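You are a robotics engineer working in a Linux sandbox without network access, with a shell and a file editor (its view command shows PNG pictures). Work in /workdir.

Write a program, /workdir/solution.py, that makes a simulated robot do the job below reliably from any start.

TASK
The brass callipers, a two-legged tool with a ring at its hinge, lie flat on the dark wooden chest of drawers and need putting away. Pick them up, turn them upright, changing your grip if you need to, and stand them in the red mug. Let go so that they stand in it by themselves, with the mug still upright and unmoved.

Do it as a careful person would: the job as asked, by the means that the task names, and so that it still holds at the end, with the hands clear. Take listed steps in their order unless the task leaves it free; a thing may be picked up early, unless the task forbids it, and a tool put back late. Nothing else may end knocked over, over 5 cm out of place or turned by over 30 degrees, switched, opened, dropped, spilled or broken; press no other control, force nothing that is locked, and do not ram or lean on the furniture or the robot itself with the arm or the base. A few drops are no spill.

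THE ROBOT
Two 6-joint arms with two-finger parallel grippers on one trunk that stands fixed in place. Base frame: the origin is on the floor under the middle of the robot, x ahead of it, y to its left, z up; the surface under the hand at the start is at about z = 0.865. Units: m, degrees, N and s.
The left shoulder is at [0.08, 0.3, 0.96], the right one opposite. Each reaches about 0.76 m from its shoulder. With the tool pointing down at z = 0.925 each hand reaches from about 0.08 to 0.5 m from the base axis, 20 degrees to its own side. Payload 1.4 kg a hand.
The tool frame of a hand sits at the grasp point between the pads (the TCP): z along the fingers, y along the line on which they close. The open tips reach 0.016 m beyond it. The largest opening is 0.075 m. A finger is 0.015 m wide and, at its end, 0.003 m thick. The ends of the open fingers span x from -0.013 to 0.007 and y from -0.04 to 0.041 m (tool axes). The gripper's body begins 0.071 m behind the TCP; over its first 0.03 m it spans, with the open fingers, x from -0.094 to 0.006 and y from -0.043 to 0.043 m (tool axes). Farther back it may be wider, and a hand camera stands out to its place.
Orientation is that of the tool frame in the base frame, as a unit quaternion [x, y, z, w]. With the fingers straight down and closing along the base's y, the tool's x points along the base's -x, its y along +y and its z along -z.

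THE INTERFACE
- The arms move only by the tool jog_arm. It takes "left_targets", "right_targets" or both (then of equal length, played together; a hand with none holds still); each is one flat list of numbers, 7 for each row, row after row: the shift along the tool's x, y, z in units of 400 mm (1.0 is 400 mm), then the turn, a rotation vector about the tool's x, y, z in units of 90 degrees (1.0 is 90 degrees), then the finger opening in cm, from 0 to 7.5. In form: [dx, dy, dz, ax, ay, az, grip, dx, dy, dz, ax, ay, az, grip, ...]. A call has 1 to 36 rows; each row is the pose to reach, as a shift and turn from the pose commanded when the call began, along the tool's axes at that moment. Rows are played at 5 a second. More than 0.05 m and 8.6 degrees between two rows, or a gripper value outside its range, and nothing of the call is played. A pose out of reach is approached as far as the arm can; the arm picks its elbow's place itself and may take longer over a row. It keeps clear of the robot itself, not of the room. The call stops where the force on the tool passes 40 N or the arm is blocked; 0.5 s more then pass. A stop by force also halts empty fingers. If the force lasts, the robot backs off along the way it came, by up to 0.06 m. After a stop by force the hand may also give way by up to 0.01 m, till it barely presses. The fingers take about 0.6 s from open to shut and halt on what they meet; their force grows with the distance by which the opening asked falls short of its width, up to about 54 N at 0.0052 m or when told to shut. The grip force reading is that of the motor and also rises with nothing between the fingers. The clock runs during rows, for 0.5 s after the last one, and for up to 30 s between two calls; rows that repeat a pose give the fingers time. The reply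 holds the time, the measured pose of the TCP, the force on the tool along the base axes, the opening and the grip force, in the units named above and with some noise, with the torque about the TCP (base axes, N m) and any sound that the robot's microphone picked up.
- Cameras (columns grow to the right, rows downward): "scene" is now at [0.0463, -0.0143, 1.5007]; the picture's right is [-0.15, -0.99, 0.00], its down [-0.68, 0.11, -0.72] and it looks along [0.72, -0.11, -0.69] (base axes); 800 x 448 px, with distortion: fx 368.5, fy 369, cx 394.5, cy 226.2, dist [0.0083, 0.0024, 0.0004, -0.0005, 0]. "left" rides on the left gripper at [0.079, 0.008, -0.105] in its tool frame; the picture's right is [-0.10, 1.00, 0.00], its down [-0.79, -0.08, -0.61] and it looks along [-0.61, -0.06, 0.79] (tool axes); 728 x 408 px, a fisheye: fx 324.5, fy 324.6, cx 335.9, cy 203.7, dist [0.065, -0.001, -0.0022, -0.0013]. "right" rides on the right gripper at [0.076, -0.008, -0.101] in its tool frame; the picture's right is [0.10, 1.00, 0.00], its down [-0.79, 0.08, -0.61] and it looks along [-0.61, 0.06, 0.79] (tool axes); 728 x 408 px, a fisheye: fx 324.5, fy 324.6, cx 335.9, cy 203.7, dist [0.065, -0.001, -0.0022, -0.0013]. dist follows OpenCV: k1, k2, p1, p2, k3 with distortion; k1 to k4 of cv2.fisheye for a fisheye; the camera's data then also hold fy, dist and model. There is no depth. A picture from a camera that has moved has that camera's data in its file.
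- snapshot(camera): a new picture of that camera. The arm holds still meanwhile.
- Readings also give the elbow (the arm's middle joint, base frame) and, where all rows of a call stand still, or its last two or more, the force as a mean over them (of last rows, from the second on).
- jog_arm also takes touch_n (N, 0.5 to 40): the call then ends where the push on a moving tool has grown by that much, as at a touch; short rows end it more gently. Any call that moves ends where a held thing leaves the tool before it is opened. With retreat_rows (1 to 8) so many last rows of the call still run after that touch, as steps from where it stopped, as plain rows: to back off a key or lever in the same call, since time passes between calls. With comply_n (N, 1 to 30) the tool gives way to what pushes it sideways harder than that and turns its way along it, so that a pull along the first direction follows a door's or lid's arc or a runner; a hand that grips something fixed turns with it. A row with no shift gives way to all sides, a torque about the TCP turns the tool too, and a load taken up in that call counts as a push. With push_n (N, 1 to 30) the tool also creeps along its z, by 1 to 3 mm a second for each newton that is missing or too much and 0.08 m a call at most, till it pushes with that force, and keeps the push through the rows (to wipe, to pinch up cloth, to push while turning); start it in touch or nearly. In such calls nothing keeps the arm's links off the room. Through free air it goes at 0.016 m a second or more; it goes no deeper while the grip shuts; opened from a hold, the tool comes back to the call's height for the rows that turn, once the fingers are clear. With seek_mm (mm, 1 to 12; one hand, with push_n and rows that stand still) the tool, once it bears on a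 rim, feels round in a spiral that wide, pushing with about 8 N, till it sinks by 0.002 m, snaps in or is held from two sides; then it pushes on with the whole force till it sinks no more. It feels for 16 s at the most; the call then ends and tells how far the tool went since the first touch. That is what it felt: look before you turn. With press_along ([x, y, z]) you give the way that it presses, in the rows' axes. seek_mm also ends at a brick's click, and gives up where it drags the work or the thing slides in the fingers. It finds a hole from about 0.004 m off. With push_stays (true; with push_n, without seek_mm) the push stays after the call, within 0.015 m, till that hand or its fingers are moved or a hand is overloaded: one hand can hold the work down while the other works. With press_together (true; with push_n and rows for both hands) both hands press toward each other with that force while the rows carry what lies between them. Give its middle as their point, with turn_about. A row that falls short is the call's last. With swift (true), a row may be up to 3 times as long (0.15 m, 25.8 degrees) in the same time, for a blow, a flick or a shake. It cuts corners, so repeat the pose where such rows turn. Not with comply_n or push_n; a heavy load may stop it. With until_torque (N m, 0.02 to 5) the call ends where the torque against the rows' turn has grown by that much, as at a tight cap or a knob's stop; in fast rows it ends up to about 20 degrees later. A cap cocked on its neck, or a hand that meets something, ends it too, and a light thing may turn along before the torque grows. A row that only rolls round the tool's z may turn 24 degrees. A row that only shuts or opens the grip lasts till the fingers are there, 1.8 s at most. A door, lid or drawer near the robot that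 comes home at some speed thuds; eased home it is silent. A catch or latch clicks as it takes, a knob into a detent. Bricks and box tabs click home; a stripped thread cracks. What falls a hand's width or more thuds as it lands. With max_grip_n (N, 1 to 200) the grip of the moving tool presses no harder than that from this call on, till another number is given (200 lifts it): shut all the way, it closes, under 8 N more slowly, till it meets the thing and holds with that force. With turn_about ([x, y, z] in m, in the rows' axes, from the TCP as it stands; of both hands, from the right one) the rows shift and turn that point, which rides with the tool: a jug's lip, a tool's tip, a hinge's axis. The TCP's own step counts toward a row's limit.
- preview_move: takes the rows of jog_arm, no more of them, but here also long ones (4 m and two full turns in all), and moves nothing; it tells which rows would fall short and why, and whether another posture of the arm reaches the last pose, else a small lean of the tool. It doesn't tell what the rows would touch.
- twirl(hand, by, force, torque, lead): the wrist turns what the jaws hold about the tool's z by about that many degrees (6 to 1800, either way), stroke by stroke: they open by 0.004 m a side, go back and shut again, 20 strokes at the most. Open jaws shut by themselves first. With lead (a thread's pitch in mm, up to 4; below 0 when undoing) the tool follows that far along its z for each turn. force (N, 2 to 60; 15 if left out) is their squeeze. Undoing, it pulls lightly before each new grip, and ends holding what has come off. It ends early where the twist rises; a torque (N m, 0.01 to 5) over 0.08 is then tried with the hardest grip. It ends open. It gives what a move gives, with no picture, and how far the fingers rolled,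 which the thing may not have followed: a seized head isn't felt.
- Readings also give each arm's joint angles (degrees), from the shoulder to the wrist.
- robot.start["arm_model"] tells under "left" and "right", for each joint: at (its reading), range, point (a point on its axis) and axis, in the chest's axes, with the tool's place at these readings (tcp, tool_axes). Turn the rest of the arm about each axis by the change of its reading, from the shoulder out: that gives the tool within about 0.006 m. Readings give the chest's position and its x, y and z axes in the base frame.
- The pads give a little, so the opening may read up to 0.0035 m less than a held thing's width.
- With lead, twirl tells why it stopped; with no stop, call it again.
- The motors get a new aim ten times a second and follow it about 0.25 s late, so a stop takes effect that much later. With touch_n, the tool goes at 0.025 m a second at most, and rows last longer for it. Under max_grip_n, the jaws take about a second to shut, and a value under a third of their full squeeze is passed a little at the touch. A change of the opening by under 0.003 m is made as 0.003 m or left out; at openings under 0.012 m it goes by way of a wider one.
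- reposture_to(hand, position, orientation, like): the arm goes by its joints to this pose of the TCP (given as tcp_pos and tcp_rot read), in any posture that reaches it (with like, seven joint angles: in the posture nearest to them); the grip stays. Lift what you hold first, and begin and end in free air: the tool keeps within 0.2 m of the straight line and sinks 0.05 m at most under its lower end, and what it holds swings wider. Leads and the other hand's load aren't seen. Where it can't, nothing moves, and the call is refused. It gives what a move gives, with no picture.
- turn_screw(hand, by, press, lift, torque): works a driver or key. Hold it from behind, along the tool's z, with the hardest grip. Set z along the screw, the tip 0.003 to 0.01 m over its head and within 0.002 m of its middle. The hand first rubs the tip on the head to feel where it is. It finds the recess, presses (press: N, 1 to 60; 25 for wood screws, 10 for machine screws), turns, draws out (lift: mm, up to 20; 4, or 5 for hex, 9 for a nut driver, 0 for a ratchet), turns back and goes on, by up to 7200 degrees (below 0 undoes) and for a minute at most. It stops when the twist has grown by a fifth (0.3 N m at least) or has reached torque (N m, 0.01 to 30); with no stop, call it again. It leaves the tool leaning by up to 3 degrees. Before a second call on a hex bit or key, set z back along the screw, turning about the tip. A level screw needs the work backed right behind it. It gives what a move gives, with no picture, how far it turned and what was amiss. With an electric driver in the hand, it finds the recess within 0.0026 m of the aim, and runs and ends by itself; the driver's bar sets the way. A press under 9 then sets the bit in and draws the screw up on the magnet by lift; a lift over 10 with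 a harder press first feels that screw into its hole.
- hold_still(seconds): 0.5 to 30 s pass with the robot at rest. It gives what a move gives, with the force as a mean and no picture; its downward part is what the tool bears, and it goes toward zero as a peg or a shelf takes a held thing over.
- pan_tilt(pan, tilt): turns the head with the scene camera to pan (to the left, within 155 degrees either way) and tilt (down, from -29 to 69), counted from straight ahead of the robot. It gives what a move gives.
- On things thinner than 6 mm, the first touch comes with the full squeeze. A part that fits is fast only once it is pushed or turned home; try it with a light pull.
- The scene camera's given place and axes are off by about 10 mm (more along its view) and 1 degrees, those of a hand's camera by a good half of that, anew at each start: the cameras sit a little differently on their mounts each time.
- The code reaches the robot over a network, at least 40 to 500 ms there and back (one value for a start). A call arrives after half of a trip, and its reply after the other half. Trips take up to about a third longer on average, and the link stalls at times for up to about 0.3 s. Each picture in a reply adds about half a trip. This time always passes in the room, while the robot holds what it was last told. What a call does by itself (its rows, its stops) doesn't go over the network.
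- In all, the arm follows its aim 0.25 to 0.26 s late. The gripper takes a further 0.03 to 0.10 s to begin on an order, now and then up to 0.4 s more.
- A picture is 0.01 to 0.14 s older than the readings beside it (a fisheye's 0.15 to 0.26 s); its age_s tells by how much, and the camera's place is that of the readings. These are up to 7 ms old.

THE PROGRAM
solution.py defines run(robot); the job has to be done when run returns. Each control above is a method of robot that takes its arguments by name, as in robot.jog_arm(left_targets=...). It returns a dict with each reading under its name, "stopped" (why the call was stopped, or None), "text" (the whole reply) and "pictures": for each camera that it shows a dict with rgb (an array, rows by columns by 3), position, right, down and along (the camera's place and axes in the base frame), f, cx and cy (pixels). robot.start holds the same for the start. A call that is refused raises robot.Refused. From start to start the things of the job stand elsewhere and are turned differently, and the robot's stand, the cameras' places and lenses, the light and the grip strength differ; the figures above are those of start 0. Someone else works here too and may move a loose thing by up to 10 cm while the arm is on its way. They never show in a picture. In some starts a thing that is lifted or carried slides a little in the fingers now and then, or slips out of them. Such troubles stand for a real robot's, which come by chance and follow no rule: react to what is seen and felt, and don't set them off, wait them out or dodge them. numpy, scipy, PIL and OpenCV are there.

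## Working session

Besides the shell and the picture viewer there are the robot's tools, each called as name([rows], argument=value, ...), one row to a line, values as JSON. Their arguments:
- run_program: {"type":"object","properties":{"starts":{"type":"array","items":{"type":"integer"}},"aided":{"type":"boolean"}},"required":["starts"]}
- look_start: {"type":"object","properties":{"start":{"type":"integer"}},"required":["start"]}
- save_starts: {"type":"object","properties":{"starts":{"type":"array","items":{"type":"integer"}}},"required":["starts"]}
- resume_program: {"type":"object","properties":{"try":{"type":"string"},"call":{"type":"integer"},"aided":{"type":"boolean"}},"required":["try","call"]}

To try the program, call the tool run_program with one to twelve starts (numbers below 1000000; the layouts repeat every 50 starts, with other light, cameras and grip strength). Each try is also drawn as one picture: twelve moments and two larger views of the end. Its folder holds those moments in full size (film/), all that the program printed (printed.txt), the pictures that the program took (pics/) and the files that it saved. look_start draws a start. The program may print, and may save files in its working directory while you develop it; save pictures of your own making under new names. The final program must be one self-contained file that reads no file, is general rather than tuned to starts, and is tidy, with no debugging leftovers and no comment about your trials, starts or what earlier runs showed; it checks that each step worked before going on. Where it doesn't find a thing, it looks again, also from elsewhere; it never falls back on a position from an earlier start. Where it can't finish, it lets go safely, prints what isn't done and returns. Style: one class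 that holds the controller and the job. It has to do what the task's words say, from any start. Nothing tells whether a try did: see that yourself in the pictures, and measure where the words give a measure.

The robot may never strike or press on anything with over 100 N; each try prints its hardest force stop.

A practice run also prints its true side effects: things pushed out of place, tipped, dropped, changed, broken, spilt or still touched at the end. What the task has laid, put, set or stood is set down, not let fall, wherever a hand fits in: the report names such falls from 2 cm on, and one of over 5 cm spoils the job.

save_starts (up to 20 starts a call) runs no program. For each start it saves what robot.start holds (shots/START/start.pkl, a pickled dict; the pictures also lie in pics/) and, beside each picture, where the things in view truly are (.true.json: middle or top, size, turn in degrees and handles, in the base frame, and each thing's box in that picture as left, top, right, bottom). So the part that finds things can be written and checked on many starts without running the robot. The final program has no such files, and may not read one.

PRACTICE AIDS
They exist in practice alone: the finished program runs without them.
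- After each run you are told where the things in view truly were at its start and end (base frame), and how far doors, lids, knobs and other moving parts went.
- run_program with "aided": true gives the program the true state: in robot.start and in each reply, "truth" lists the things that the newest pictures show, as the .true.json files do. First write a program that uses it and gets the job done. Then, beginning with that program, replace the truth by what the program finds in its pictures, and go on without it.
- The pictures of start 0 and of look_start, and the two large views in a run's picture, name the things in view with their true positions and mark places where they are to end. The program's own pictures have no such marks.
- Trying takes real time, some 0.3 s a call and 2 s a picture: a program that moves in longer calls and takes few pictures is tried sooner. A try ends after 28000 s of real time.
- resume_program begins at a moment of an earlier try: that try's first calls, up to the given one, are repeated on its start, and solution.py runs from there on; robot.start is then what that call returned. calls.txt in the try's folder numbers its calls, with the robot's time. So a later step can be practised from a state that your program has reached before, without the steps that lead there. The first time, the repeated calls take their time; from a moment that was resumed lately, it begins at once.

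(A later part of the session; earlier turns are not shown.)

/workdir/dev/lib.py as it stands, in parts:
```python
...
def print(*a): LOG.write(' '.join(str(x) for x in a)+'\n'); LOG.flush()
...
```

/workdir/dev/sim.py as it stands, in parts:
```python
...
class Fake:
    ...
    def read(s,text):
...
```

```bash
cd /workdir; sed -n 481,988p dev/src/b_job.py; cat dev/src/c_dev.py; cat dev/build.sh dev/brief.sh
```

```text
        rooms = ((0.025, 0), (0.015, 0), (0.015, -np.inf), (0.006, -np.inf))
        for spare, (hand_room, ring_room), lean, way in product(spares, rooms, (11, 7), ways):
            axes = turn('z', way) @ turn('y', max(lean, least_lean) - 90)
            rot = axes @ load[1].T
            pos = self.entry(axes) - rot @ (load[0] + load[1] @ TIPS)
            ends = pos + np.outer([-MUG_DEPTH, HOVER, HOVER], UP)
            ends[2] += spare * turn('z', outward)[:, 0]
            if (self.margin(hand, ends, rot).min() > 2
                    and self.room(ends[0], rot, hand_balls(0.05)[4:]) > hand_room
                    and self.room(self.mug, turn('z', way), RING_AT_REST) > ring_room):
                return pos, rot
        return None

    def carriers(self):
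        """For each hand that can reach the mug: its most tilt at the hinge, and its cost."""
        carriers = {}
        for spare, hand, tilt in product(SPARES, SIDE, (16, 12, 8)):
            rot = orient(0, tilt)
            load = PINCH + 0.005 * rot[2], rot.T
            if hand not in carriers and self.standing_pose(hand, load, [spare]):
                carriers[hand] = tilt, SPARES[spare]
        if not carriers:
            raise Setback('the mug is out of reach')
        return carriers

    def entry(self, axes):
        """Where the tips are to enter the mouth so that the legs end just short of the rim."""
        ahead = unit(np.cross(axes[:, 1], UP))
        slope = axes[:, 0] @ ahead / axes[2, 0]
        off_centre = np.clip(0.021 - MUG_DEPTH * slope, -0.013, 0.005)
        return self.mug + MUG_HEIGHT * UP + off_centre * ahead

    def slide_goals(self, carriers, hinge, yaw):
        """Free places and headings for the callipers, each with its cost.

        First those where a carrier can take the hinge, then those that lead toward them.
        All leave room for a finger on either side of it.
        """
        steps = np.arange(-0.24, 0.241, 0.015)
        dx, dy, spin = (a.ravel() for a in np.meshgrid(steps, steps, np.arange(-100, 101, 10)))
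        goals, yaws = hinge + np.c_[dx, dy, 0 * dx], yaw + spin
        balls = np.vstack([CALLIPERS_BALLS, [(0, side * 0.025, 0, 0.005) for side in (1, -1)]])
        points = carry(balls[:, :3], goals, turn('z', yaws))
        free = (self.on_map(self.clutter, points) - balls[:, 3]).min(-1)
        inside = points[..., 0].min(-1) - self.edge
        balance = np.minimum(goals[:, 0], (goals + turn('z', yaws) @ BALANCE)[:, 0]) - self.edge
        good = (free > 0.006) & (inside > -0.025) & (balance > 0.045)
        goals, yaws = goals[good], yaws[good]
        costs = (short_of(0.02, free[good]) / 0.015 + short_of(0.01, inside[good]) / 0.03
                 + np.linalg.norm(goals - hinge, axis=1) / 0.2 + abs(yaws - yaw) / 90)
        taking, nearing = [], []
        for hand, (most, cost) in carriers.items():
            out = (goals - SHOULDER[hand]) * [1, 1, 0]
            reach, askew = np.linalg.norm(out, axis=1), abs(wrap(yaws - heading(out)))
            near = reach < 0.55
            tilts = np.full(len(goals), np.inf)
            tilts[near] = self.hinge_tilt(hand, goals[near], yaws[near], most, spare=0.02)
            taking.append(costs + cost + short_of(tilts, BEST_TILT) / 5 + (askew / 70) ** 2)
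            nearing.append(costs + cost + short_of(reach, 0.46) / 0.02 + askew / 15)
        for totals in (taking, nearing):
            total, best = np.min(totals, 0), np.unique(np.argsort(totals)[:, :400])
            best = best[np.isfinite(total[best])]
            yield goals[best], yaws[best], total[best]

    def plan_slide(self, carriers, hinge, yaw, like=None):
        """A grip and a way over the top toward where a carrier can take the hinge."""
        grips = [grip for grip in self.sliding_grips(hinge, yaw)
                 if like is None or (grip.hand, grip.facing) == (like.hand, like.facing)]
        for goals, yaws, costs in self.slide_goals(carriers, hinge, yaw):
            plans = []
            for grip, pull in product(grips, FIRST_PULLS) if len(goals) else []:
                hinges, headings = self.slide_ways(hinge, yaw, goals, yaws, grip, pull)
                total = costs + self.slide_costs(hinges, headings, grip)
                total += self.misgivings(grip) + abs(pull[1]) / 0.04
                best = total.argmin()
                plans.append((total[best], grip, hinges[best], headings[best]))
            plan = min(plans, key=lambda plan: plan[0], default=(np.inf,))
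            if np.isfinite(plan[0]):
                self.log('plan', plan[0], (plan[1].hand, plan[1].spot.place, plan[1].facing, plan[1].tilt), plan[2][[0, 3, -1], :2], plan[3][[0, -1]], 'edge', self.edge)  # DEV
                return plan[1:]
        raise Setback('no way to bring the callipers within reach')

    def sliding_grips(self, hinge, yaw):
        """The grips with which the callipers can be slid from where they lie."""
        for hand, facing, spot in product(SIDE, (0, 180), (*LEG_SPOTS, HINGE)):
            grips = [Grip(hand, spot, facing, tilt) for tilt in range(6, spot.steepest + 1, 4)]
            yield from [grip for grip in grips if self.grip_fits(hinge, yaw, grip, 0.006)][:3:2]

    def misgivings(self, grip):
        """A cost for each time that a grip like this one has failed."""
        return sum(0.7 + 0.7 * (grip.spot is other.spot) for other in self.failed_grips
                   if (other.hand, other.facing) == (grip.hand, grip.facing))

    @staticmethod
    def slide_ways(hinge, yaw, goals, yaws, grip, pull):
        """Poses of the callipers on ways that begin with a straight pull, back or aside."""
        back = turn('z', yaw + grip.facing) @ pull
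        part = np.r_[np.zeros(3), np.linspace(0, 1, 13)]
        pulled = np.r_[0, 1 / 3, 2 / 3, np.ones(13)][:, None]
        hinges = hinge + pulled * back + part[:, None] * (goals - hinge - back)[:, None]
        return hinges, yaw + part * (yaws - yaw)[:, None]

    def slide_costs(self, hinges, yaws, grip):
        """What speaks against each way of sliding; infinite for one that cannot be gone."""
        pos, rot = grip_pose(hinges, yaws, grip)
        balls = hand_balls(grip.spot.opening)
        axes = turn('z', yaws)
        fingertips = carry(balls[:2, :3], pos, rot)
        points = np.concatenate([carry(CALLIPERS_BALLS[:, :3], hinges, axes), fingertips], -2)
        free = self.on_map(self.clutter, points) - np.r_[CALLIPERS_BALLS[:, 3], balls[:2, 3]]
        hand_room, own_room = self.room(pos, rot, balls), self.room(hinges, axes, CALLIPERS_BALLS)
        room = np.minimum(hand_room, own_room)
        crowding = short_of(np.minimum(free[:, :1], 0.016), free).max((1, 2))
        nearness = short_of(np.minimum(room[:, :1], 0.03), room).max(1)
        overhang = short_of(self.edge + 0.015, fingertips[..., 0]).max((1, 2))
        balance = (hinges + axes @ BALANCE)[..., 0] - self.edge
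        margin = self.margin(grip.hand, pos, rot).min(1)
        possible = ((margin > 3) & (crowding < 0.018) & (overhang < 0.03)
                    & (hand_room.min(1) > 0.005)
                    & (own_room.min(1) > np.minimum(own_room[:, 0] - 0.003, 0.005))
                    & (balance.min(1) >= np.minimum(balance[:, 0], 0.04)))
        cost = (crowding / 0.008 + nearness / 0.012 + overhang / 0.015 + grip.tilt / 30
                + short_of(0.025, room[:, 0]) / 0.01 + 0.3 * (grip.hand == 'left')
                + short_of(7, margin) / 5 + self.on_map(self.pale, points).mean((1, 2)))
        return np.where(possible, cost, np.inf)

    # --------------------------------------------------------------------------------- handling

    def station(self, grip, middle, way):
        """A pose from which the hand's camera shows all that lies round a place, best facing so."""
        outward = heading(middle - SHOULDER[grip.hand])
        balls = hand_balls(grip.spot.opening)
        stations = []
        for part, height, tilt in product((0, 0.3, 0.6, 1), (0.16, 0.19, 0.22), range(4, 47, 6)):
            facing = way + part * wrap(outward - way)
            rot = orient(facing, tilt)
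            back = 0.125 + height * np.tan(np.radians(tilt + 4))
            pos = middle - back * turn('z', facing)[:, 0] + height * UP - rot @ HAND_EYE
            if self.margin(grip.hand, pos, rot) > 5:
                flaws = 0.01 * part + 0.05 * height + 0.0002 * abs(tilt - BEST_TILT)
                stations.append((min(self.berth, self.room(pos, rot, balls)) - flaws, (pos, rot)))
        if not stations:
            raise Setback('no place from which the hand can look at the callipers')
        return max(stations, key=lambda station: station[0])[1]

    def approach(self, grip, hinge, yaw):
        """Bring the open hand to where its camera shows all of the callipers, and look.

        Gives their place and axes, and how far that is from where the head saw them.
        """
        hand, middle = grip.hand, hinge + turn('z', yaw) @ BALANCE
        self.opening[hand] = grip.spot.opening
        station = self.station(grip, middle, yaw + grip.facing)
        expected = hinge
        for _ in range(2):
            self.travel(hand, station)
            self.settle(hand, 0.006, 1)
            if self.mug_has_moved(*self.look('scene')):
                raise Setback('the mug has been moved')
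            place, axes = self.inspect(hand, hinge, yaw)
            offset = (place + axes @ BALANCE - middle) * [1, 1, 0]
            self.log('agree', offset, wrap(heading(axes[:, 0]) - yaw))  # DEV
            if abs(wrap(heading(axes[:, 0]) - yaw)) > 10:
                break
            if np.linalg.norm((place - expected)[:2]) < 0.016:
                self.shift_scene(offset)
                return place, axes, offset
            self.park(hand)
            again = self.find_lying(*self.look('scene'))
            if again is None or np.linalg.norm(again[0] - hinge) > 0.005:
                break
            expected = place
        raise Setback('the callipers have been moved')

    def touch_down(self, hand, first, highest=0.0):
        """Go down by first, then in short steps till the tool rests lightly on something.

        Above the height highest, only a clear push counts as resting.
        """
        self.shift(hand, -first * UP, step=0.008)
        for _ in range(15):
            height = self.pose(hand)[0][2]
            self.shift(hand, -0.004 * UP, rest=1)
            lag = self.lag(hand)[2]
            if height - self.pose(hand)[0][2] < 0.0012 and (height < highest or lag > 0.008):
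                self.shift(hand, max(0.004, lag - 0.005) * UP)
                return
        raise Setback('nothing was met on the way down')

    def come_down(self, grip, place, axes):
        """Set the open fingers on the top astride the spot; gives the callipers' pose there."""
        hand = grip.hand
        shown, height = (0.05, 0.017) if grip.spot is HINGE else (LEG_LENGTH, 0.022)
        local_pos, local_rot = grip_pose(-grip.spot.place, 0, grip, height)
        for _ in range(3):
            level = turn('z', heading(axes[:, 0]))
            spot = place + level @ grip.spot.place
            askew = rotation(np.clip(rotation_vector(axes @ level.T), -3, 3)) @ level
            if self.margin(hand, spot + askew @ local_pos, askew @ local_rot) > 2:
                level = askew
            self.travel(hand, (spot + level @ local_pos, level @ local_rot))
            self.settle(hand)
            place, axes = self.follow(hand, spot - axes @ grip.spot.place, axes, shown)
            pos = self.pose(hand)[0]
            miss = place + axes @ grip.spot.place + level @ local_pos - pos
            self.shift(hand, miss * [1, 1, 0], exact=False)
            contact = pos[2] - height + max(miss[2], 0)
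            self.log('contact expected', contact)  # DEV
            self.touch_down(hand, self.aim[hand][0][2] - contact - 0.004)
            if grip.spot is not HINGE:
                return place, axes
            pos, rot = self.pose(hand)
            place[2] = (pos + rot @ PINCH)[2] + 0.005
            place, axes = self.follow(hand, place, axes, shown)
            miss = (place - 0.005 * axes[:, 2] - pos) @ rot - PINCH
            self.log('miss', miss)  # DEV
            if abs(miss[0]) < 0.004 and abs(miss[1]) < 0.006:
                return place, axes
            self.rise(hand, 0.02)
        raise Setback('the fingers did not come to the hinge')

    def close_on(self, grip, force):
        self.set_opening(grip.hand, 0, max_grip_n=force)
        if not grip.spot.widths[0] < self.gap(grip.hand) < grip.spot.widths[1]:
            raise Setback('the fingers did not close on the callipers')

    def let_go(self, hand, opening):
        """Open on the top without pressing on it, and rise clear of the callipers."""
        self.shift(hand, 0.7 * self.lag(hand))
        self.set_opening(hand, opening)
        self.rise(hand, 0.03)

    def slide(self, carriers, hinge, yaw):
        """Draw the callipers over the top to where their hinge can be taken from above."""
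        grip, hinges, yaws = self.plan_slide(carriers, hinge, yaw)
        self.failed_grips.append(grip)
        place, axes, offset = self.approach(grip, hinge, yaw)
        hinges = hinges + offset
        if np.linalg.norm(offset) > 0.007:
            grip, hinges, yaws = self.plan_slide(carriers, hinge + offset, yaw, grip)
            self.opening[grip.hand] = grip.spot.opening
        self.come_down(grip, place, axes)
        try:
            self.close_on(grip, 30)
            pos, rot = grip_pose(hinges, yaws, grip)
            start, tool = self.aim[grip.hand]
            fade = np.linspace(1, 0, len(pos))[:, None]
            pos += (start - pos[0]) * np.c_[fade, fade, np.ones_like(fade)]
            self.move(grip.hand, list(zip(pos, rot @ rot[0].T @ tool))[1:], step=0.015, swing=5)
            self.steer(grip.hand, np.r_[pos[-1, :2], self.pose(grip.hand)[0][2]])
            self.check_hold(grip.hand)
        finally:
            self.let_go(grip.hand, grip.spot.opening - 0.006)
        self.failed_grips.clear()
        self.failed_takes = 0

    def take(self, hand, hinge, yaw, tilt):
        """Take the callipers by the hinge and lift them off the top."""
        grip = Grip(hand, HINGE, 0, tilt)
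        self.failed_takes += 1
        place, axes, _ = self.approach(grip, hinge, yaw)
        most, _ = self.carriers().get(hand, (0, 0))
        tilt = self.hinge_tilt(hand, place, heading(axes[:, 0]), most, spare=0, room=0.005)
        if not np.isfinite(tilt):
            raise Setback('the hinge is out of reach')
        place, axes = self.come_down(grip._replace(tilt=tilt), place, axes)
        self.hold = Hold(hand, self.pose(hand), as_load(self.pose(hand), place, axes))
        self.close_on(grip, 200)
        self.failed_takes = 0
        self.rise(hand, 0.05)

    def lay_back(self):
        """End a carry that went wrong: what is still held goes back to where it was taken."""
        hand, (pos, rot), load = self.hold
        if self.gap(hand) > EMPTY and self.pose(hand)[0][2] > pos[2] + 0.01:
            self.park(OTHER[hand])
            self.draw_out(hand, load)
            self.travel(hand, (pos + 0.03 * UP, rot), load, exact=False)
            if np.linalg.norm(self.pose(hand)[0] - pos) > 0.055:
                raise Setback('the callipers could not be brought back')
            self.touch_down(hand, 0.02, pos[2] + 0.004)
        self.let_go(hand, HINGE.opening)
        self.hold = None

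    def draw_out(self, hand, load):
        """Lift the held callipers well above the rim if they hang in the mug or near it."""
        pos, rot = self.pose(hand)
        tips = pos + rot @ (load[0] + load[1] @ TIPS) - self.mug - MUG_HEIGHT * UP
        hanging = (rot @ load[1])[2, 0] > 0.7
        if hanging and np.linalg.norm(tips[:2]) < 0.15 and tips[2] < HOVER - 0.01:
            self.shift(hand, (HOVER - tips[2]) * UP, step=0.01, exact=False)

    def check_hold(self, hand):
        if self.gap(hand) < EMPTY:
            raise Setback('the callipers slipped out of the fingers')

    def check_load(self, hand, load):
        """The same load, unless the hand's own camera shows that it has slipped."""
        self.check_hold(hand)
        view, maps = self.look(hand)
        pos, rot = self.pose(hand)
        hinge, axes = pos + rot @ load[0], rot @ load[1]
        place, found, share = find_gripped(view, maps['brass'], hinge, axes)
        self.log('gripped', (place - hinge) @ rot, rotation_vector(rot.T @ found @ load[1].T), share)  # DEV
        self.keep('fit', (hand, view['pos'], view['rot'], place, found, None))  # DEV
        slipped = (np.linalg.norm(place - hinge) > 0.007
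                   or found[:, 0] @ axes[:, 0] < np.cos(np.radians(7)))
        return as_load((pos, rot), place, found) if slipped and share > 0.22 else load

    def watch_posts(self, hand):
        """Two lists of poses from which the free hand sees the mug from different sides."""
        balls = hand_balls(0.075)
        pos, rot = self.aim[OTHER[hand]]
        forearm = np.linspace(pos + rot @ WRIST, self.readings[OTHER[hand] + '_elbow'], 8)
        other = np.vstack([carry_balls(balls, pos, rot), np.c_[forearm, np.full(8, 0.05)]])
        other = np.vstack([other - [0, 0, down, 0] for down in (0, 0.07, 0.14)])
        behind = heading(rot[:, 2])
        posts = {}
        for aside, tilt, distance in product(range(40, 121, 5), (33, 22, 42),
                                             (0.33, 0.37, 0.29, 0.42)):
            way = behind - SIDE[hand] * aside
            pos, rot = self.mug_post(way, tilt, distance)
            centres = carry(balls[:, :3], pos, rot)[:, None]
            apart = np.linalg.norm(centres - other[:, :3], axis=-1) - other[:, 3] - balls[:, 3:]
            if (abs(way) < 85 and self.margin(hand, pos, rot) > 8 and apart.min() > 0.055
                    and self.room(pos, rot, balls) > 0.04):
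                posts.setdefault((aside, tilt), (pos, rot))
        if not posts:
            raise Setback('no place from which the free hand can watch')
        first = min(posts)[0]
        self.log('posts', [sorted(posts, key=lambda key: abs(key[0] - aside))[:3] for aside in (first + 45, first)])  # DEV
        return [[posts[key] for key in sorted(posts, key=lambda key: abs(key[0] - aside))[:4]]
                for aside in (first + 45, first)]

    def watch(self, hand, posts, tips, axes):
        """Sight the tips from the first of these posts that serves, and keep that one first."""
        for _ in posts:
            self.travel(hand, posts[0], exact=False)
            sighting = self.sight_tips(hand, tips, axes)
            if sighting:
                return sighting
            posts.append(posts.pop(0))
        return None

    def sight_tips(self, camera, tips, axes):
        """Where a camera shows the tips against the mug, with rows that weigh that; or None."""
        sight = self.look_at_mug(camera)
        if sight is None:
            return None
        view, maps = sight
        place, found, share = find_held(view, maps['brass'], tips, axes)
        self.log('held', camera, place - tips, rotation_vector(found @ axes.T), share)  # DEV
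        self.keep('fit', (camera, view['pos'], view['rot'], place - found @ TIPS, found, self.mug))  # DEV
        if share < 0.4:
            return None
        ray = unit(place - view['pos'])
        across = unit(np.cross(ray, found[:, 0]))
        if camera == 'scene':
            return place, np.array([across / 0.004])
        blur = np.interp(share, (0.4, 0.65), (3, 1))
        height_blur = np.interp(abs(ray @ axes[:, 1]), (0.8, 0.92), (0.003, 0.01))
        return place, np.array([across / 0.001, np.cross(ray, across) / height_blur]) / blur

    def turn_upright(self, hand, load):
        """Raise the hinge till the legs hang down, still over the free place where they lay."""
        pos, rot = self.aim[hand]
        axes = turn('z', heading(rot @ load[1][:, 0])) @ turn('y', BEST_TILT - 90)
        pose = np.r_[pos[:2], TOP + 0.19], axes @ load[1].T
        if self.margin(hand, *pose) > 4 and self.room(pose[0], axes, CALLIPERS_BALLS) > 0.03:
            self.travel(hand, pose, load)

    def hover(self, hand, load):
        """Hold the callipers upright over the mug; gives the other hand's places to watch from."""
        pose = self.standing_pose(hand, load, SPARES)
        if pose is None:
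            raise Setback('the mug is out of reach')
        self.park(OTHER[hand])
        self.travel(hand, (pose[0] + HOVER * UP, pose[1]), load)
        self.opening[OTHER[hand]] = 0.075
        return self.watch_posts(OTHER[hand])

    def line_up(self, hand, load):
        """Bring the tips close over the mug's mouth; gives the tool's place with them in it."""
        sides, mug = self.hover(hand, load), self.mug
        error = np.zeros(3)
        for _ in range(8):
            felt = self.check_load(hand, load)
            pos, rot = self.pose(hand)
            axes = rot @ load[1]
            tips = pos + rot @ load[0] + axes @ TIPS
            sightings = [self.sight_tips('scene', tips + error, axes)]
            if felt is not load or np.linalg.norm(self.mug - mug) > 0.015:
                self.draw_out(hand, load)
                load, sides, mug = felt, self.hover(hand, felt), self.mug
                continue
            sightings += [self.watch(OTHER[hand], posts, tips + error, axes) for posts in sides]
            sides.reverse()
            sightings = [sighting for sighting in sightings if sighting]
            if len(sightings) < 2:
                break
            error = blend([(tips, np.eye(3) / 0.014), *sightings]) - tips
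            miss = tips + error - self.entry(axes)
            self.log('aim', miss @ turn('z', heading(axes[:, 1]) - 90), 'error', error, 'lean', axes[:, 0])  # DEV
            self.keep('aim', (tips + error - self.mug, axes))  # DEV
            if np.linalg.norm(miss[:2]) < 0.005 and miss[2] < 0.05:
                return pos - miss, load
            self.steer(hand, pos - miss + (0.036 + self.lag(hand)[2]) * UP, 0.0012)
        raise Setback('the tips could not be brought over the mug')

    def lower(self, hand, mouth, depth, stride):
        """Lower the tips to a depth under the mouth; tells whether they got there freely."""
        for _ in range(10):
            height = self.pose(hand)[0][2]
            left = height - mouth[2] + depth
            if left < 0.004:
                return True
            self.steer(hand, np.r_[mouth[:2], height - min(stride, left)], 0.002)
            self.check_hold(hand)
            if self.lag(hand)[2] > HELD_UP:
                break
        return False

    def sees_legs_inside(self, hand, axes):
        """Whether the free hand's camera shows that both legs have gone into the mouth."""
        for post in self.watch_posts(hand)[1][:2]:
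            self.travel(hand, post, exact=False)
            sight = self.look_at_mug(hand)
            if sight and legs_in_mouth(*sight, self.mug, axes):
                return True
            self.log('TROUBLE legs not seen inside')  # DEV
        return False

    def release(self, hand):
        """Open and draw the hand back from the standing callipers."""
        self.set_opening(hand, 0.05, max_grip_n=200)
        self.hold = None
        back = unit(self.aim[hand][1][:, 2] * [1, 1, 0])
        self.shift(hand, 0.015 * UP - 0.08 * back, step=0.015, exact=False)

    def stand(self):
        """Turn the callipers upright, lower them to the mug's floor and leave them there.

        A tip that lands on the rim holds the tool up or turns the callipers in the fingers.
        """
        hand = self.hold.hand
        load = self.check_load(hand, self.hold.load)
        self.turn_upright(hand, load)
        for _ in range(3):
            mouth, load = self.line_up(hand, self.check_load(hand, load))
            if (self.lower(hand, mouth, 0.03, 0.012) and self.check_load(hand, load) is load
                    and self.sees_legs_inside(OTHER[hand], self.pose(hand)[1] @ load[1])
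                    and self.lower(hand, mouth, MUG_DEPTH - 0.016, 0.026)):
                self.touch_down(hand, 0.004, mouth[2] - MUG_DEPTH + 0.01)
                self.log('floor', self.pose(hand)[0][2] - mouth[2] + MUG_DEPTH)  # DEV
                self.release(hand)
                return
            self.log('TROUBLE not in')  # DEV
            self.draw_out(hand, load)
        raise Setback('the callipers did not go into the mug')

    def attempt(self):
        """Look, then do the next thing that is needed; tells whether the job is done."""
        if self.hold:
            self.lay_back()
        lying = self.survey()
        if lying is None:
            return True
        if self.to_gauge:
            self.gauge(self.to_gauge.pop(0))
            return False
        hinge, yaw = lying
        carriers, spare = self.carriers(), 0.005 + 0.01 * self.failed_takes
        tilts = {hand: float(self.hinge_tilt(hand, hinge, yaw, most, spare))
                 for hand, (most, _) in carriers.items()}
        hand = min(tilts, key=lambda hand: tilts[hand] / 5 + carriers[hand][1])
        if np.isfinite(tilts[hand]):
            self.take(hand, hinge, yaw, tilts[hand])
            self.stand()
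        else:
            self.slide(carriers, hinge, yaw)
        return False

    def wind_up(self):
        """Put down what is still held and take both hands away."""
        with suppress(Setback, self.robot.Refused):
            if self.hold:
                self.lay_back()
        with suppress(Setback, self.robot.Refused):
            if self.hold:
                self.let_go(self.hold.hand, HINGE.opening)
            for hand in SIDE:
                self.park(hand)

    def run(self):
        for _ in range(ATTEMPTS):
            try:
                if self.attempt():
                    print('The callipers stand in the mug.')
                    return
            except (Setback, self.robot.Refused) as setback:
                print('Setback:', setback)
                self.log('SETBACK', setback)  # DEV
        self.wind_up()
        print('Not done: the callipers were not seen standing in the mug.')


def run(robot):
    CallipersJob(robot).run()


# ======== development harness
import pickle, traceback, time
_LOG = open('log.txt', 'w'); _KEEP = []
def _fmt(x):
    if isinstance(x, np.ndarray):
        return str(np.round(x * 1000, 1).tolist()) + 'mm' if abs(x).max() < 0.1 else str(np.round(x, 4 if abs(x).max() < 1.6 else 1).tolist())
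    if isinstance(x, (float, np.floating)): return '%.3f' % x
    if isinstance(x, (list, tuple)): return '(' + ', '.join(_fmt(y) for y in x) + ')'
    return str(x)
def _log(*a): _LOG.write(' '.join(_fmt(x) for x in a) + '\n'); _LOG.flush()
CallipersJob.log = staticmethod(_log)
CallipersJob.keep = staticmethod(lambda tag, data: _KEEP.append((tag, data)))
class _Proxy:
    def __init__(s, robot): s.r = robot; s.start = robot.start; s.n = 0; s.last = robot.start; s.Refused = robot.Refused; s.job = None
    def __getattr__(s, name):
        def call(**kw):
            r = getattr(s.r, name)(**kw); s.n += 1
            if name == 'snapshot':
                _KEEP.append(('snap', dict(n=s.n, camera=kw['camera'], picture=r['pictures'][kw['camera']], truth=r.get('truth'), state={k: v for k, v in s.last.items() if k not in ('pictures', 'text', 'truth')})))
                t = {x['name']: x for x in r.get('truth') or []}; c = t.get('brass map callipers'); m = t.get('red mug')
                _log('#%d snap' % s.n, kw['camera'], c and '%s y%d t%d' % (c['centre'], c['yaw'], c['tilt']), m and str(m['top'][:2]))
            else:
                s.last = r
                if name != 'jog_arm': _log('#%d' % s.n, name, kw)
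            return r
        return call
_move = CallipersJob.move
def _logged_move(self, hand, path, *a, **kw):
    try: _move(self, hand, path, *a, **kw)
    finally:
        r = self.readings; p, R = self.pose(hand); g, G = path[-1]
        extra = [l for l in r['text'].split('\n') if not l.startswith(('time', 'left_', 'right_', 'chest', 'head', 'truth')) and 'joints allow' not in l]
        _log('#%d' % self.robot.n, 't%.0f' % r['time'], hand[0], 'at %d %d %.1f' % tuple(p * 1000), 'lag %.0f %.0f %.0f' % tuple((p - g) * 1000), 'r%.1f' % np.linalg.norm(rotation_vector(R @ G.T)), 'g%.1f' % (1000 * self.gap(hand)), str(extra)[:200] if extra else '')
CallipersJob.move = _logged_move
def run(robot):
    t0 = time.process_time()
    try: CallipersJob(_Proxy(robot)).run()
    except Exception: _log(traceback.format_exc()); print(traceback.format_exc()[-600:])
    finally:
        _log('cpu', time.process_time() - t0); pickle.dump(_KEEP, open('keep.pkl', 'wb'))
#!/bin/bash
cd /workdir
if [ "$1" = final ]; then cat dev/src/a_head.py dev/src/b_job.py | grep -v '# DEV$' > solution.py
else cat dev/src/a_head.py dev/src/b_job.py dev/src/c_dev.py > solution.py; fi
python3 -m py_compile solution.py && wc -l solution.py
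#!/bin/bash
for d in /workdir/runs/$1*; do echo "== ${d##*/}"; awk '/^SETBACK|^TROUBLE|Error/{print substr($0,1,100)} /^plan/{printf "plan%s%s ",$2,$3} /^miss/{printf "m%s%s ",$2,$3} /^aim/{printf "a%s%s%s ",$2,$3,$4} /^floor/{printf "fl%s ",$2} /^standing/{if($2>0.25)printf "st%s ",$2} END{print ""}' $d/log.txt; done
```

```bash
cd /workdir; dev/build.sh
```

```text
1562 solution.py
```

run_program(starts=[42,44,684], aided=true)

```text
start 42: the program ran to its end; ended at 191 s after 107 calls; force stops 0; side effects: none; picture: runs/046_start42/film.png
truly, at the start (base frame, m): brass map callipers middle [0.573, -0.02, 0.872], turned -90.0 degrees; red mug top [0.471, 0.087, 0.872], turned 25.0 degrees; magnifying glass middle [0.49, -0.22, 0.874], turned -90.0 degrees; wax tin middle [0.48, -0.42, 0.876], turned -90.0 degrees; plan chest paper drawer middle [0.528, -0.19, 0.754], slid to 0.0 (shut 0.0, open 0.344); duster middle [0.48, -0.55, 0.88]; polishing pad middle [0.63, -0.42, 0.88]; mug middle [0.487, 0.095, 0.912], turned 25.0 degrees; plan chest prints drawer middle [0.528, -0.19, 0.632], slid to 0.0 (shut 0.0, open 0.344); book middle [0.602, 0.403, 0.9], turned -90.0 degrees; book middle [0.606, 0.432, 0.901], turned -90.0 degrees; book middle [0.612, 0.493, 0.911], turned -90.0 degrees; book middle [0.63, 0.463, 0.918], turned -90.0 degrees; wax drawer middle [0.726, -0.3, 1.071], slid to -0.0 (shut 0.0, open 0.104); book middle [0.607, 0.547, 0.893], turned -90.0 degrees; book middle [0.635, 0.519, 0.914], turned -90.0 degrees
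truly, at the end (base frame, m): brass map callipers middle [0.482, 0.111, 0.956], turned -23.0 degrees; red mug top [0.471, 0.087, 0.872], turned 25.0 degrees; wax tin middle [0.48, -0.42, 0.876], turned -90.0 degrees; magnifying glass middle [0.49, -0.22, 0.874], turned -90.0 degrees; duster middle [0.48, -0.55, 0.88]; mug middle [0.487, 0.094, 0.912], turned 25.0 degrees; book middle [0.602, 0.403, 0.9], turned -90.0 degrees; book middle [0.606, 0.432, 0.901], turned -90.0 degrees; book middle [0.612, 0.493, 0.911], turned -90.0 degrees; polishing pad middle [0.63, -0.42, 0.88]; book middle [0.63, 0.463, 0.918], turned -90.0 degrees; plan chest paper drawer middle [0.528, -0.19, 0.754], slid to 0.0 (shut 0.0, open 0.344); book middle [0.607, 0.547, 0.893], turned -90.0 degrees; book middle [0.635, 0.519, 0.914], turned -90.0 degrees; book middle [0.61, 0.573, 0.891], turned -90.0 degrees; book middle [0.625, 0.591, 0.911], turned -90.0 degrees
truly, parts that move: plan chest paper drawer slides from 0 (shut) to 344 (open) mm: 0 at the start, 0 to 0 on the way, 0 at the end; plan chest prints drawer slides from 0 (shut) to 344 (open) mm: 0 at the start, 0 to 0 on the way, 0 at the end; wax drawer slides from 0 (shut) to 104 (open) mm: -0 at the start, -0 to -0 on the way, -0 at the end; cord drawer slides from 0 (shut) to 104 (open) mm: -0 at the start, -0 to -0 on the way, -0 at the end; thread drawer slides from 0 (shut) to 104 (open) mm: 0 at the start, 0 to 0 on the way, 0 at the end; corners drawer slides from 0 (shut) to 104 (open) mm: -0 at the start, -0 to -0 on the way, -0 at the end; plan chest railways drawer slides from 0 (shut) to 344 (open) mm: 0 at the start, 0 to 0 on the way, 0 at the end; chalk drawer slides from 0 (shut) to 104 (open) mm: -0 at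 the start, -0 to -0 on the way, -0 at the end
The callipers stand in the mug.

start 44: the program ran to its end; ended at 209 s after 129 calls; force stops 0; side effects: none; picture: runs/046_start44/film.png
truly, at the start (base frame, m): brass map callipers middle [0.573, -0.07, 0.872], turned -90.0 degrees; red mug top [0.566, 0.177, 0.872], turned -99.0 degrees; magnifying glass middle [0.49, -0.27, 0.874], turned -90.0 degrees; wax tin middle [0.48, -0.47, 0.876], turned -90.0 degrees; plan chest paper drawer middle [0.528, -0.24, 0.754], slid to 0.0 (shut 0.0, open 0.344); book middle [0.602, 0.353, 0.9], turned -90.0 degrees; mug middle [0.563, 0.159, 0.912], turned -99.0 degrees; book middle [0.606, 0.382, 0.901], turned -90.0 degrees; book middle [0.612, 0.443, 0.911], turned -90.0 degrees; book middle [0.63, 0.413, 0.918], turned -90.0 degrees; polishing pad middle [0.63, -0.47, 0.88]; book middle [0.607, 0.497, 0.893], turned -90.0 degrees; plan chest prints drawer middle [0.528, -0.24, 0.632], slid to 0.0 (shut 0.0, open 0.344); book middle [0.635, 0.469, 0.914], turned -90.0 degrees; book middle [0.61, 0.523, 0.891], turned -90.0 degrees; duster middle [0.48, -0.6, 0.88]
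truly, at the end (base frame, m): brass map callipers middle [0.583, 0.197, 0.956], turned -40.0 degrees; red mug top [0.566, 0.177, 0.872], turned -99.0 degrees; magnifying glass middle [0.49, -0.27, 0.874], turned -90.0 degrees; wax tin middle [0.48, -0.47, 0.876], turned -90.0 degrees; duster middle [0.48, -0.6, 0.88]; book middle [0.602, 0.353, 0.9], turned -90.0 degrees; book middle [0.606, 0.382, 0.901], turned -90.0 degrees; mug middle [0.563, 0.159, 0.912], turned -99.0 degrees; book middle [0.612, 0.443, 0.911], turned -90.0 degrees; plan chest paper drawer middle [0.528, -0.24, 0.754], slid to 0.0 (shut 0.0, open 0.344); book middle [0.63, 0.413, 0.918], turned -90.0 degrees; book middle [0.607, 0.497, 0.893], turned -90.0 degrees; book middle [0.61, 0.523, 0.891], turned -90.0 degrees; book middle [0.635, 0.469, 0.914], turned -90.0 degrees; polishing pad middle [0.63, -0.47, 0.88]; book middle [0.613, 0.557, 0.901], turned -90.0 degrees
truly, parts that move: plan chest paper drawer slides from 0 (shut) to 344 (open) mm: 0 at the start, 0 to 0 on the way, 0 at the end; plan chest prints drawer slides from 0 (shut) to 344 (open) mm: 0 at the start, 0 to 0 on the way, 0 at the end; wax drawer slides from 0 (shut) to 104 (open) mm: -0 at the start, -0 to -0 on the way, -0 at the end; thread drawer slides from 0 (shut) to 104 (open) mm: 0 at the start, 0 to 0 on the way, 0 at the end; corners drawer slides from 0 (shut) to 104 (open) mm: -0 at the start, -0 to -0 on the way, -0 at the end; chalk drawer slides from 0 (shut) to 104 (open) mm: -0 at the start, -0 to -0 on the way, -0 at the end; screws drawer slides from 0 (shut) to 104 (open) mm: 0 at the start, 0 to 0 on the way, 0 at the end; bands drawer slides from 0 (shut) to 104 (open) mm: -0 at the start,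 -0 to -0 on the way, -0 at the end
The callipers stand in the mug.

start 684: the program ran to its end; ended at 244 s after 139 calls; force stops 0; side effects: none; picture: runs/046_start684/film.png
truly, at the start (base frame, m): brass map callipers middle [0.573, -0.07, 0.872], turned -90.0 degrees; red mug top [0.411, -0.003, 0.872], turned 95.0 degrees; magnifying glass middle [0.49, -0.27, 0.874], turned -90.0 degrees; wax tin middle [0.48, -0.47, 0.876], turned -90.0 degrees; plan chest paper drawer middle [0.528, -0.24, 0.754], slid to 0.0 (shut 0.0, open 0.344); book middle [0.602, 0.353, 0.9], turned -90.0 degrees; book middle [0.606, 0.382, 0.901], turned -90.0 degrees; book middle [0.612, 0.443, 0.911], turned -90.0 degrees; book middle [0.63, 0.413, 0.918], turned -90.0 degrees; polishing pad middle [0.63, -0.47, 0.88]; book middle [0.607, 0.497, 0.893], turned -90.0 degrees; book middle [0.635, 0.469, 0.914], turned -90.0 degrees; plan chest prints drawer middle [0.528, -0.24, 0.632], slid to 0.0 (shut 0.0, open 0.344); mug middle [0.409, 0.015, 0.912], turned 95.0 degrees; book middle [0.61, 0.523, 0.891], turned -90.0 degrees; duster middle [0.48, -0.6, 0.88]
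truly, at the end (base frame, m): brass map callipers middle [0.429, 0.016, 0.956], turned -45.0 degrees; red mug top [0.411, -0.003, 0.872], turned 95.0 degrees; magnifying glass middle [0.49, -0.27, 0.874], turned -90.0 degrees; wax tin middle [0.48, -0.47, 0.876], turned -90.0 degrees; duster middle [0.48, -0.6, 0.88]; book middle [0.602, 0.353, 0.9], turned -90.0 degrees; book middle [0.606, 0.382, 0.901], turned -90.0 degrees; plan chest paper drawer middle [0.528, -0.24, 0.754], slid to 0.0 (shut 0.0, open 0.344); book middle [0.612, 0.443, 0.911], turned -90.0 degrees; mug middle [0.409, 0.015, 0.912], turned 95.0 degrees; book middle [0.63, 0.413, 0.918], turned -90.0 degrees; book middle [0.607, 0.497, 0.893], turned -90.0 degrees; book middle [0.61, 0.523, 0.891], turned -90.0 degrees; book middle [0.635, 0.469, 0.914], turned -90.0 degrees; polishing pad middle [0.63, -0.47, 0.88]; book middle [0.613, 0.557, 0.901], turned -90.0 degrees
truly, parts that move: plan chest paper drawer slides from 0 (shut) to 344 (open) mm: 0 at the start, 0 to 0 on the way, 0 at the end; plan chest prints drawer slides from 0 (shut) to 344 (open) mm: 0 at the start, 0 to 0 on the way, 0 at the end; wax drawer slides from 0 (shut) to 104 (open) mm: -0 at the start, -0 to -0 on the way, -0 at the end; thread drawer slides from 0 (shut) to 104 (open) mm: 0 at the start, 0 to 0 on the way, 0 at the end; corners drawer slides from 0 (shut) to 104 (open) mm: -0 at the start, -0 to -0 on the way, -0 at the end; chalk drawer slides from 0 (shut) to 104 (open) mm: -0 at the start, -0 to -0 on the way, -0 at the end; plan chest railways drawer slides from 0 (shut) to 344 (open) mm: 0 at the start, 0 to 0 on the way, 0 at the end; screws drawer slides from 0 (shut) to 104 (open) mm: 0 at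 the start, 0 to 0 on the way, 0 at the end
Setback: the callipers are not where they were seen
The callipers stand in the mug.
```

```bash
cd /workdir; ls runs | tail -5; dev/brief.sh 046; for d in runs/046*; do echo == $d; grep -E '^(anchor|gauged|nomug|droop|cpu|Traceback)' $d/log.txt | cut -c1-160; done
```

```text
044_start46
045_start42
046_start42
046_start44
046_start684
== 046_start42
plan2.709(right, plan3.406(right, m[3.5,3.9, a[-10.8,6.5,63.7]mm a[0.6,1.0,38.7]mm fl0.002 st1.398 
== 046_start44
st0.535 st0.493 st0.552 plan2.697(right, plan3.550(right, st0.565 m[0.0,-0.2, a[0.9,12.2,52.6]mm a[7.3,-5.7,14.1]mm a[-4.7,1.9,17.3]mm a[3.8,-0.2,31.0]mm fl0.003 st1.186 
== 046_start684
st0.401 st0.379 st0.378 plan2.056(right, plan2.885(right, SETBACK the callipers are not where they were seen
plan0.838(right, m[2.8,0.4, a[2.1,-8.2,45.6]mm a[5.8,-7.8,34.6]mm a[1.0,-2.7,29.5]mm fl0.001 st1.496 
== runs/046_start42
anchor left [2.0, 0.4, 0.8]mm
anchored [1.9, 0.8, 0.8]mm None (-17.300, -20.100, 0.000, 117.800, 67.300, 86.000, -16.700)
anchor right [2.9, -2.1, 2.1]mm
anchored [3.1, -1.4, 2.2]mm None (-17.300, -20.100, 0.000, 117.500, 67.300, 86.100, -16.500)
droop left 0 -0.207 0.713
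droop left 0.253 -0.103 0.426
gauged left 0.415 margin 17.637 [0.2892, 0.1869, 1.1]
anchor left [-1.7, -0.3, 2.2]mm
anchored [-1.6, -0.2, 1.2]mm None (-17.600, -20.400, 0.000, 117.900, 68.100, 85.600, -16.900)
droop right 0 -4.415 -3.999
droop right -4.207 -0.420 0.210
gauged right -4.312 margin 20.628 [0.3255, -0.0384, 1.1]
anchor right [-0.5, 0.4, 2.2]mm
anchored [-0.4, 0.1, 1.0]mm None (-17.400, -16.000, 0.000, 115.700, 70.400, 86.000, -16.600)
anchor right [-0.9, -0.6, 0.3]mm
anchored [-1.4, -0.5, -0.8]mm None (-17.400, -16.400, 0.000, 116.400, 69.800, 86.100, -16.600)
anchor right [-3.0, -0.6, -2.1]mm
anchored [-2.7, -0.2, -2.1]mm None (-17.600, -16.100, 0.000, 116.400, 70.100, 86.000, -16.600)
anchor left [-1.4, 0.7, 0.0]mm
anchored [-1.3, 0.5, 0.0]mm None (-17.500, -20.600, 0.000, 118.300, 67.600, 85.800, -16.900)
anchor right [0.3, 3.4, -1.2]mm
anchored [-0.1, 1.4, -1.3]mm None (-17.400, -16.200, 0.000, 116.300, 69.700, 85.300, -16.600)
cpu 103.524
== runs/046_start44
anchor left [1.5, 2.1, 0.0]mm
anchored [0.8, 1.3, -0.6]mm None (-17.500, -19.700, 0.000, 117.800, 67.600, 86.000, -16.900)
anchor right [4.8, 0.7, 0.6]mm
anchored [3.0, -1.0, 0.7]mm None (-17.400, -19.400, 0.000, 117.400, 67.500, 85.800, -16.700)
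droop left 0 -0.173 2.946
droop left 1.386 -1.308 1.789
gauged left 1.627 margin 20.784 [0.3731, 0.218, 1.1]
anchor left [1.3, -0.5, 1.6]mm
anchored [0.3, 0.0, 0.8]mm None (-17.300, -19.800, 0.000, 117.700, 68.000, 85.800, -16.900)
droop right 0 0.114 0.167
droop right 0.140 -0.035 0.044
gauged right 0.144 margin 39.168 [0.4049, 0.0205, 1.0675]
anchor right [0.9, 0.8, 1.9]mm
anchored [0.1, 0.3, 0.2]mm None (-17.200, -20.100, 0.000, 117.900, 67.700, 86.000, -16.500)
anchor right [2.8, -3.5, 2.5]mm
anchored [0.7, -2.0, 0.1]mm None (-17.900, -19.700, 0.000, 117.700, 67.700, 85.700, -17.000)
anchor right [1.2, -0.9, -0.9]mm
anchored [1.2, -1.0, -0.9]mm None (-17.600, -20.100, 0.000, 118.200, 67.200, 85.800, -16.600)
anchor left [1.4, -0.3, 0.2]mm
anchored [0.8, 0.5, 0.4]mm None (-17.500, -20.100, 0.000, 117.900, 67.600, 85.600, -17.000)
anchor right [-0.5, -1.5, -3.0]mm
anchored [-0.7, -0.7, -2.3]mm None (-17.800, -20.100, 0.000, 118.500, 67.400, 85.400, -17.400)
cpu 87.087
== runs/046_start684
anchor left [5.7, 1.7, 1.9]mm
anchored [2.3, 1.1, 0.8]mm None (-17.400, -19.600, 0.000, 117.500, 67.600, 85.900, -16.900)
anchor right [-0.5, 0.4, 2.7]mm
anchored [0.3, 0.1, 0.4]mm None (-17.200, -19.500, 0.000, 117.500, 68.200, 85.900, -16.700)
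droop left 0 0.573 3.595
droop left 2.084 -1.490 1.581
gauged left 2.129 margin 18.498 [0.2653, 0.1269, 1.1]
anchor left [1.9, -2.5, 3.3]mm
anchored [0.5, -0.7, 2.0]mm None (-17.100, -20.000, 0.000, 117.500, 68.100, 85.800, -16.700)
droop right 0 9.645 10.198
droop right 9.921 0.173 1.346
gauged right 10.681 margin 18.487 [0.2652, -0.127, 1.1]
anchor right [0.6, -0.8, 1.1]mm
anchored [0.8, -0.4, 1.1]mm None (-17.700, -30.300, 0.000, 121.800, 63.100, 85.300, -17.200)
anchor right [3.8, -0.2, 1.4]mm
anchored [3.2, -0.0, 0.9]mm None (-17.600, -29.900, 0.000, 121.500, 62.900, 85.100, -17.300)
anchor right [0.7, -2.8, 3.2]mm
anchored [0.2, -0.3, 0.6]mm None (-17.600, -30.200, 0.000, 121.700, 63.400, 85.500, -17.200)
anchor right [2.6, -5.1, 0.5]mm
anchored [2.3, -2.1, 1.0]mm None (-17.700, -29.900, 0.000, 121.500, 62.900, 85.700, -17.300)
anchor left [-4.8, -0.1, -2.0]mm
anchored [-3.3, 0.2, -1.7]mm None (-17.700, -20.400, 0.000, 118.600, 67.900, 85.800, -17.200)
anchor right [-1.1, 1.9, -2.5]mm
anchored [-0.4, 0.8, -2.0]mm None (-17.800, -30.400, 0.000, 122.500, 62.800, 85.000, -17.200)
cpu 63.460
```

```bash
cd /workdir; python3 - <<'E'
import glob,re,numpy as np
neg=[];pos=[]
for f in sorted(glob.glob('runs/0[34]*/log.txt')):
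    L=open(f).read().split('\n')
    seenfloor=False
    for l in L:
        if l.startswith('floor'): seenfloor=True
        if l.startswith('standing'):
            p=l.split()
            try:v=float(p[1])
            except: continue
            if len(p)<3: continue
            (pos if seenfloor else neg).append((v,f.split('/')[1]))
print(len(neg),sorted(neg)[-12:]);print(len(pos),sorted(pos)[:12])
E
grep -n -B12 -A3 '^SETBACK' runs/046_start684/log.txt | cut -c1-200
```

```text
240 [(0.52, '044_start44'), (0.521, '044_start44'), (0.531, '044_start44'), (0.532, '039_start84'), (0.533, '036_start84'), (0.535, '046_start44'), (0.54, '039_start84'), (0.544, '044_start44'), (0.546, '032_start429'), (0.552, '046_start44'), (0.565, '036_start84'), (0.565, '046_start44')]
39 [(0.841, '041_start628'), (0.994, '041_start624'), (1.019, '032_start365'), (1.079, '032_start479'), (1.102, '041_start603'), (1.11, '044_start44'), (1.126, '039_start84'), (1.137, '040_start616'), (1.143, '041_start666'), (1.152, '040_start606'), (1.186, '046_start44'), (1.206, '044_start42')]
90-lying 0.590 [0.4837, -0.0971, 0.87] 29.614 0.976
91-#45 t92 r at 394 -151 942.2 lag 1 -3 2 r0.8 g45.8 
92-#46 snap scene [0.453, -0.134, 0.87] y-61 t90 [0.411, -0.003]
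93-mug 0.810 [0.4111, 0.0164, 0.865] [0.1611, 0.0569, -0.0] (0.581, 1.000)
94-#47 snap right [0.453, -0.134, 0.87] y-61 t90 [0.411, -0.003]
95-inspect 0.740 [0.4907, -0.1004, 0.8687] [-1.0, 1.5, -3.1] 0.999
96-agree [8.0, -0.4, 0.0]mm -3.124
97-#48 t95 r at 490 -102 897.8 lag -1 -3 -2 r0.3 g45.8 
98-#49 t96 r at 491 -100 902.7 lag 0 -3 1 r0.7 g45.8 
99-#50 t97 r at 490 -99 900.8 lag 0 -2 1 r0.4 g45.8 
100-#51 snap right [0.506, -0.112, 0.87] y-61 t90 [0.411, -0.003]
101-follow 0.500 [0.4872, -0.0885, 0.8713] [-5.4, 10.7, -0.8]mm [0.1594, -0.1371, 0.8838] 0.190
102:SETBACK the callipers are not where they were seen
103-#52 t99 r at 490 -99 925.1 lag 0 -2 -9 r1.3 g45.8 
104-#53 t102 r at 250 -362 993.2 lag 1 -3 3 r0.6 g45.8 
105-anchor right [0.7, -2.8, 3.2]mm
```

View /workdir/runs/046_start44/film.png

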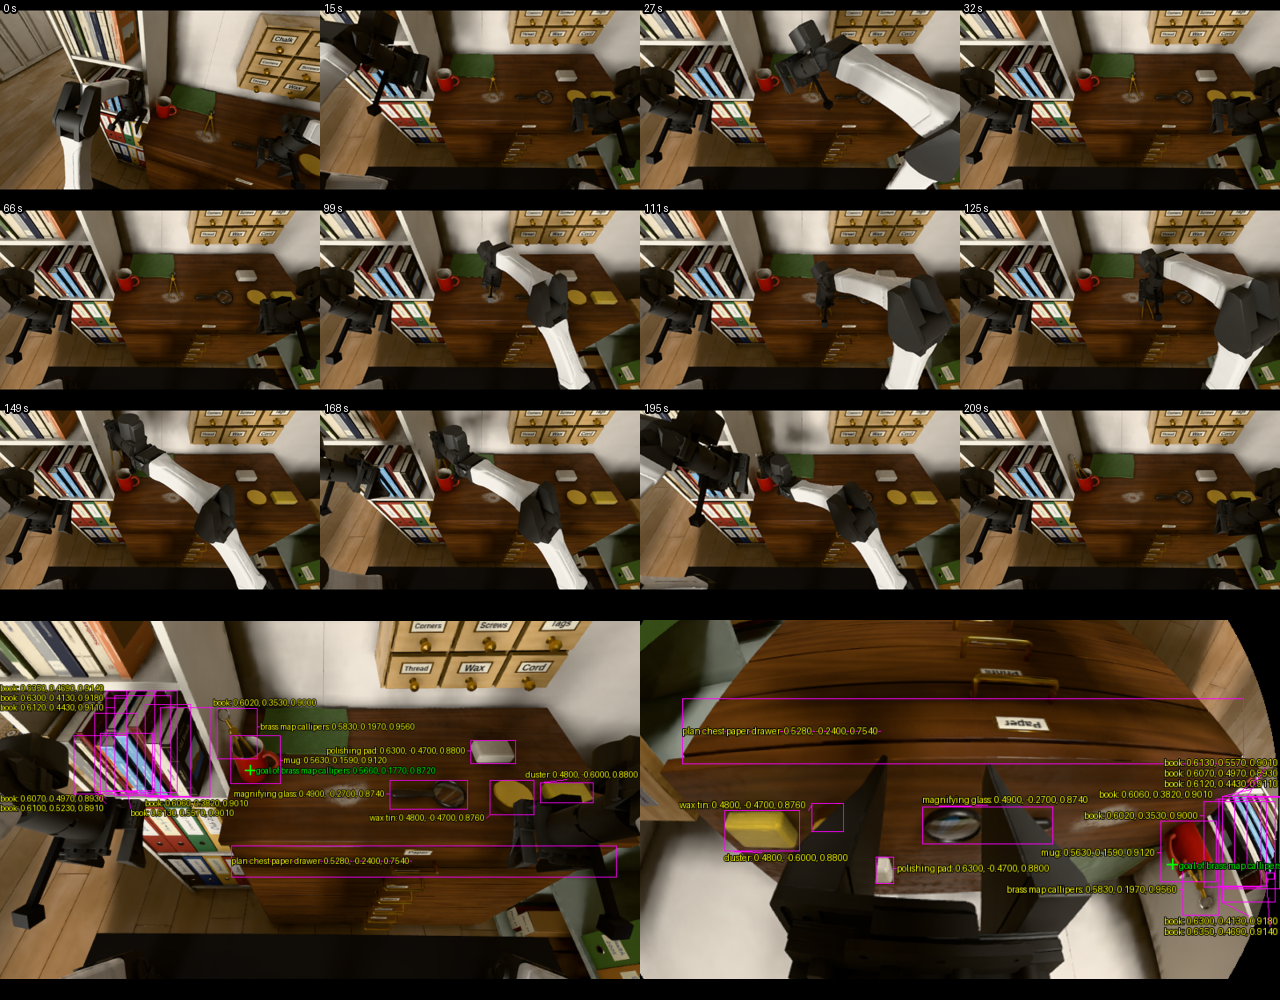

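```bash
cd /workdir; dev/build.sh final; cp solution.py dev/final_v14.py; rm -rf dev/src_v14; cp -r dev/src dev/src_v14
awk 'length>100{print FILENAME": "FNR": "length}' solution.py; grep -n -iE 'DEV|\.log\(|\.keep\(|truth|open\(|pickle|start [0-9]|trial' solution.py
python3 - <<'E'
import ast,re,collections
src=open('/workdir/solution.py').read(); t=ast.parse(src)
words=collections.Counter(re.findall(r'[A-Za-z_]\w*',src))
names=set()
for n in ast.walk(t):
    if isinstance(n,(ast.FunctionDef,ast.ClassDef)): names.add(n.name)
    if isinstance(n,ast.Name) and isinstance(n.ctx,ast.Store): names.add(n.id)
    if isinstance(n,ast.Attribute) and isinstance(n.ctx,ast.Store): names.add(n.attr)
    if isinstance(n,ast.alias): names.add((n.asname or n.name).split('.')[0])
print('used once:',sorted(x for x in names if words[x]<2))
for f in ast.walk(t):
    if isinstance(f,ast.FunctionDef):
        st={n.id for n in ast.walk(f) if isinstance(n,ast.Name) and isinstance(n.ctx,ast.Store)}|{a.arg for a in f.args.args}
        ld={n.id for n in ast.walk(f) if isinstance(n,ast.Name) and isinstance(n.ctx,ast.Load)}
        u=st-ld-{'_','self'}
        if u: print(f.name,u)
E
ls runs | sed 's/.*start//' | sort -n | uniq | tr '\n' ' '
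```

```text
1491 solution.py
409:        light = np.log(sample(view['rgb'], project(view, grid), np.nan).sum(-1) + 10)
used once: ['__init__']
0 1 2 3 4 5 6 7 8 9 10 11 12 13 14 15 16 17 18 19 20 21 22 23 24 25 26 27 28 29 30 31 32 33 34 35 36 37 38 39 40 41 42 43 44 45 46 47 48 49 50 52 54 57 62 66 68 71 84 101 103 105 108 109 110 113 115 117 122 125 127 134 151 155 163 172 184 205 207 208 210 212 215 222 225 226 250 252 253 254 256 259 261 264 267 269 273 278 302 304 308 311 312 316 321 323 327 329 351 355 357 360 363 365 368 370 372 374 375 376 400 413 425 429 455 466 474 475 479 514 557 568 603 605 606 607 608 609 610 612 616 619 622 624 628 631 634 637 666 684 
```

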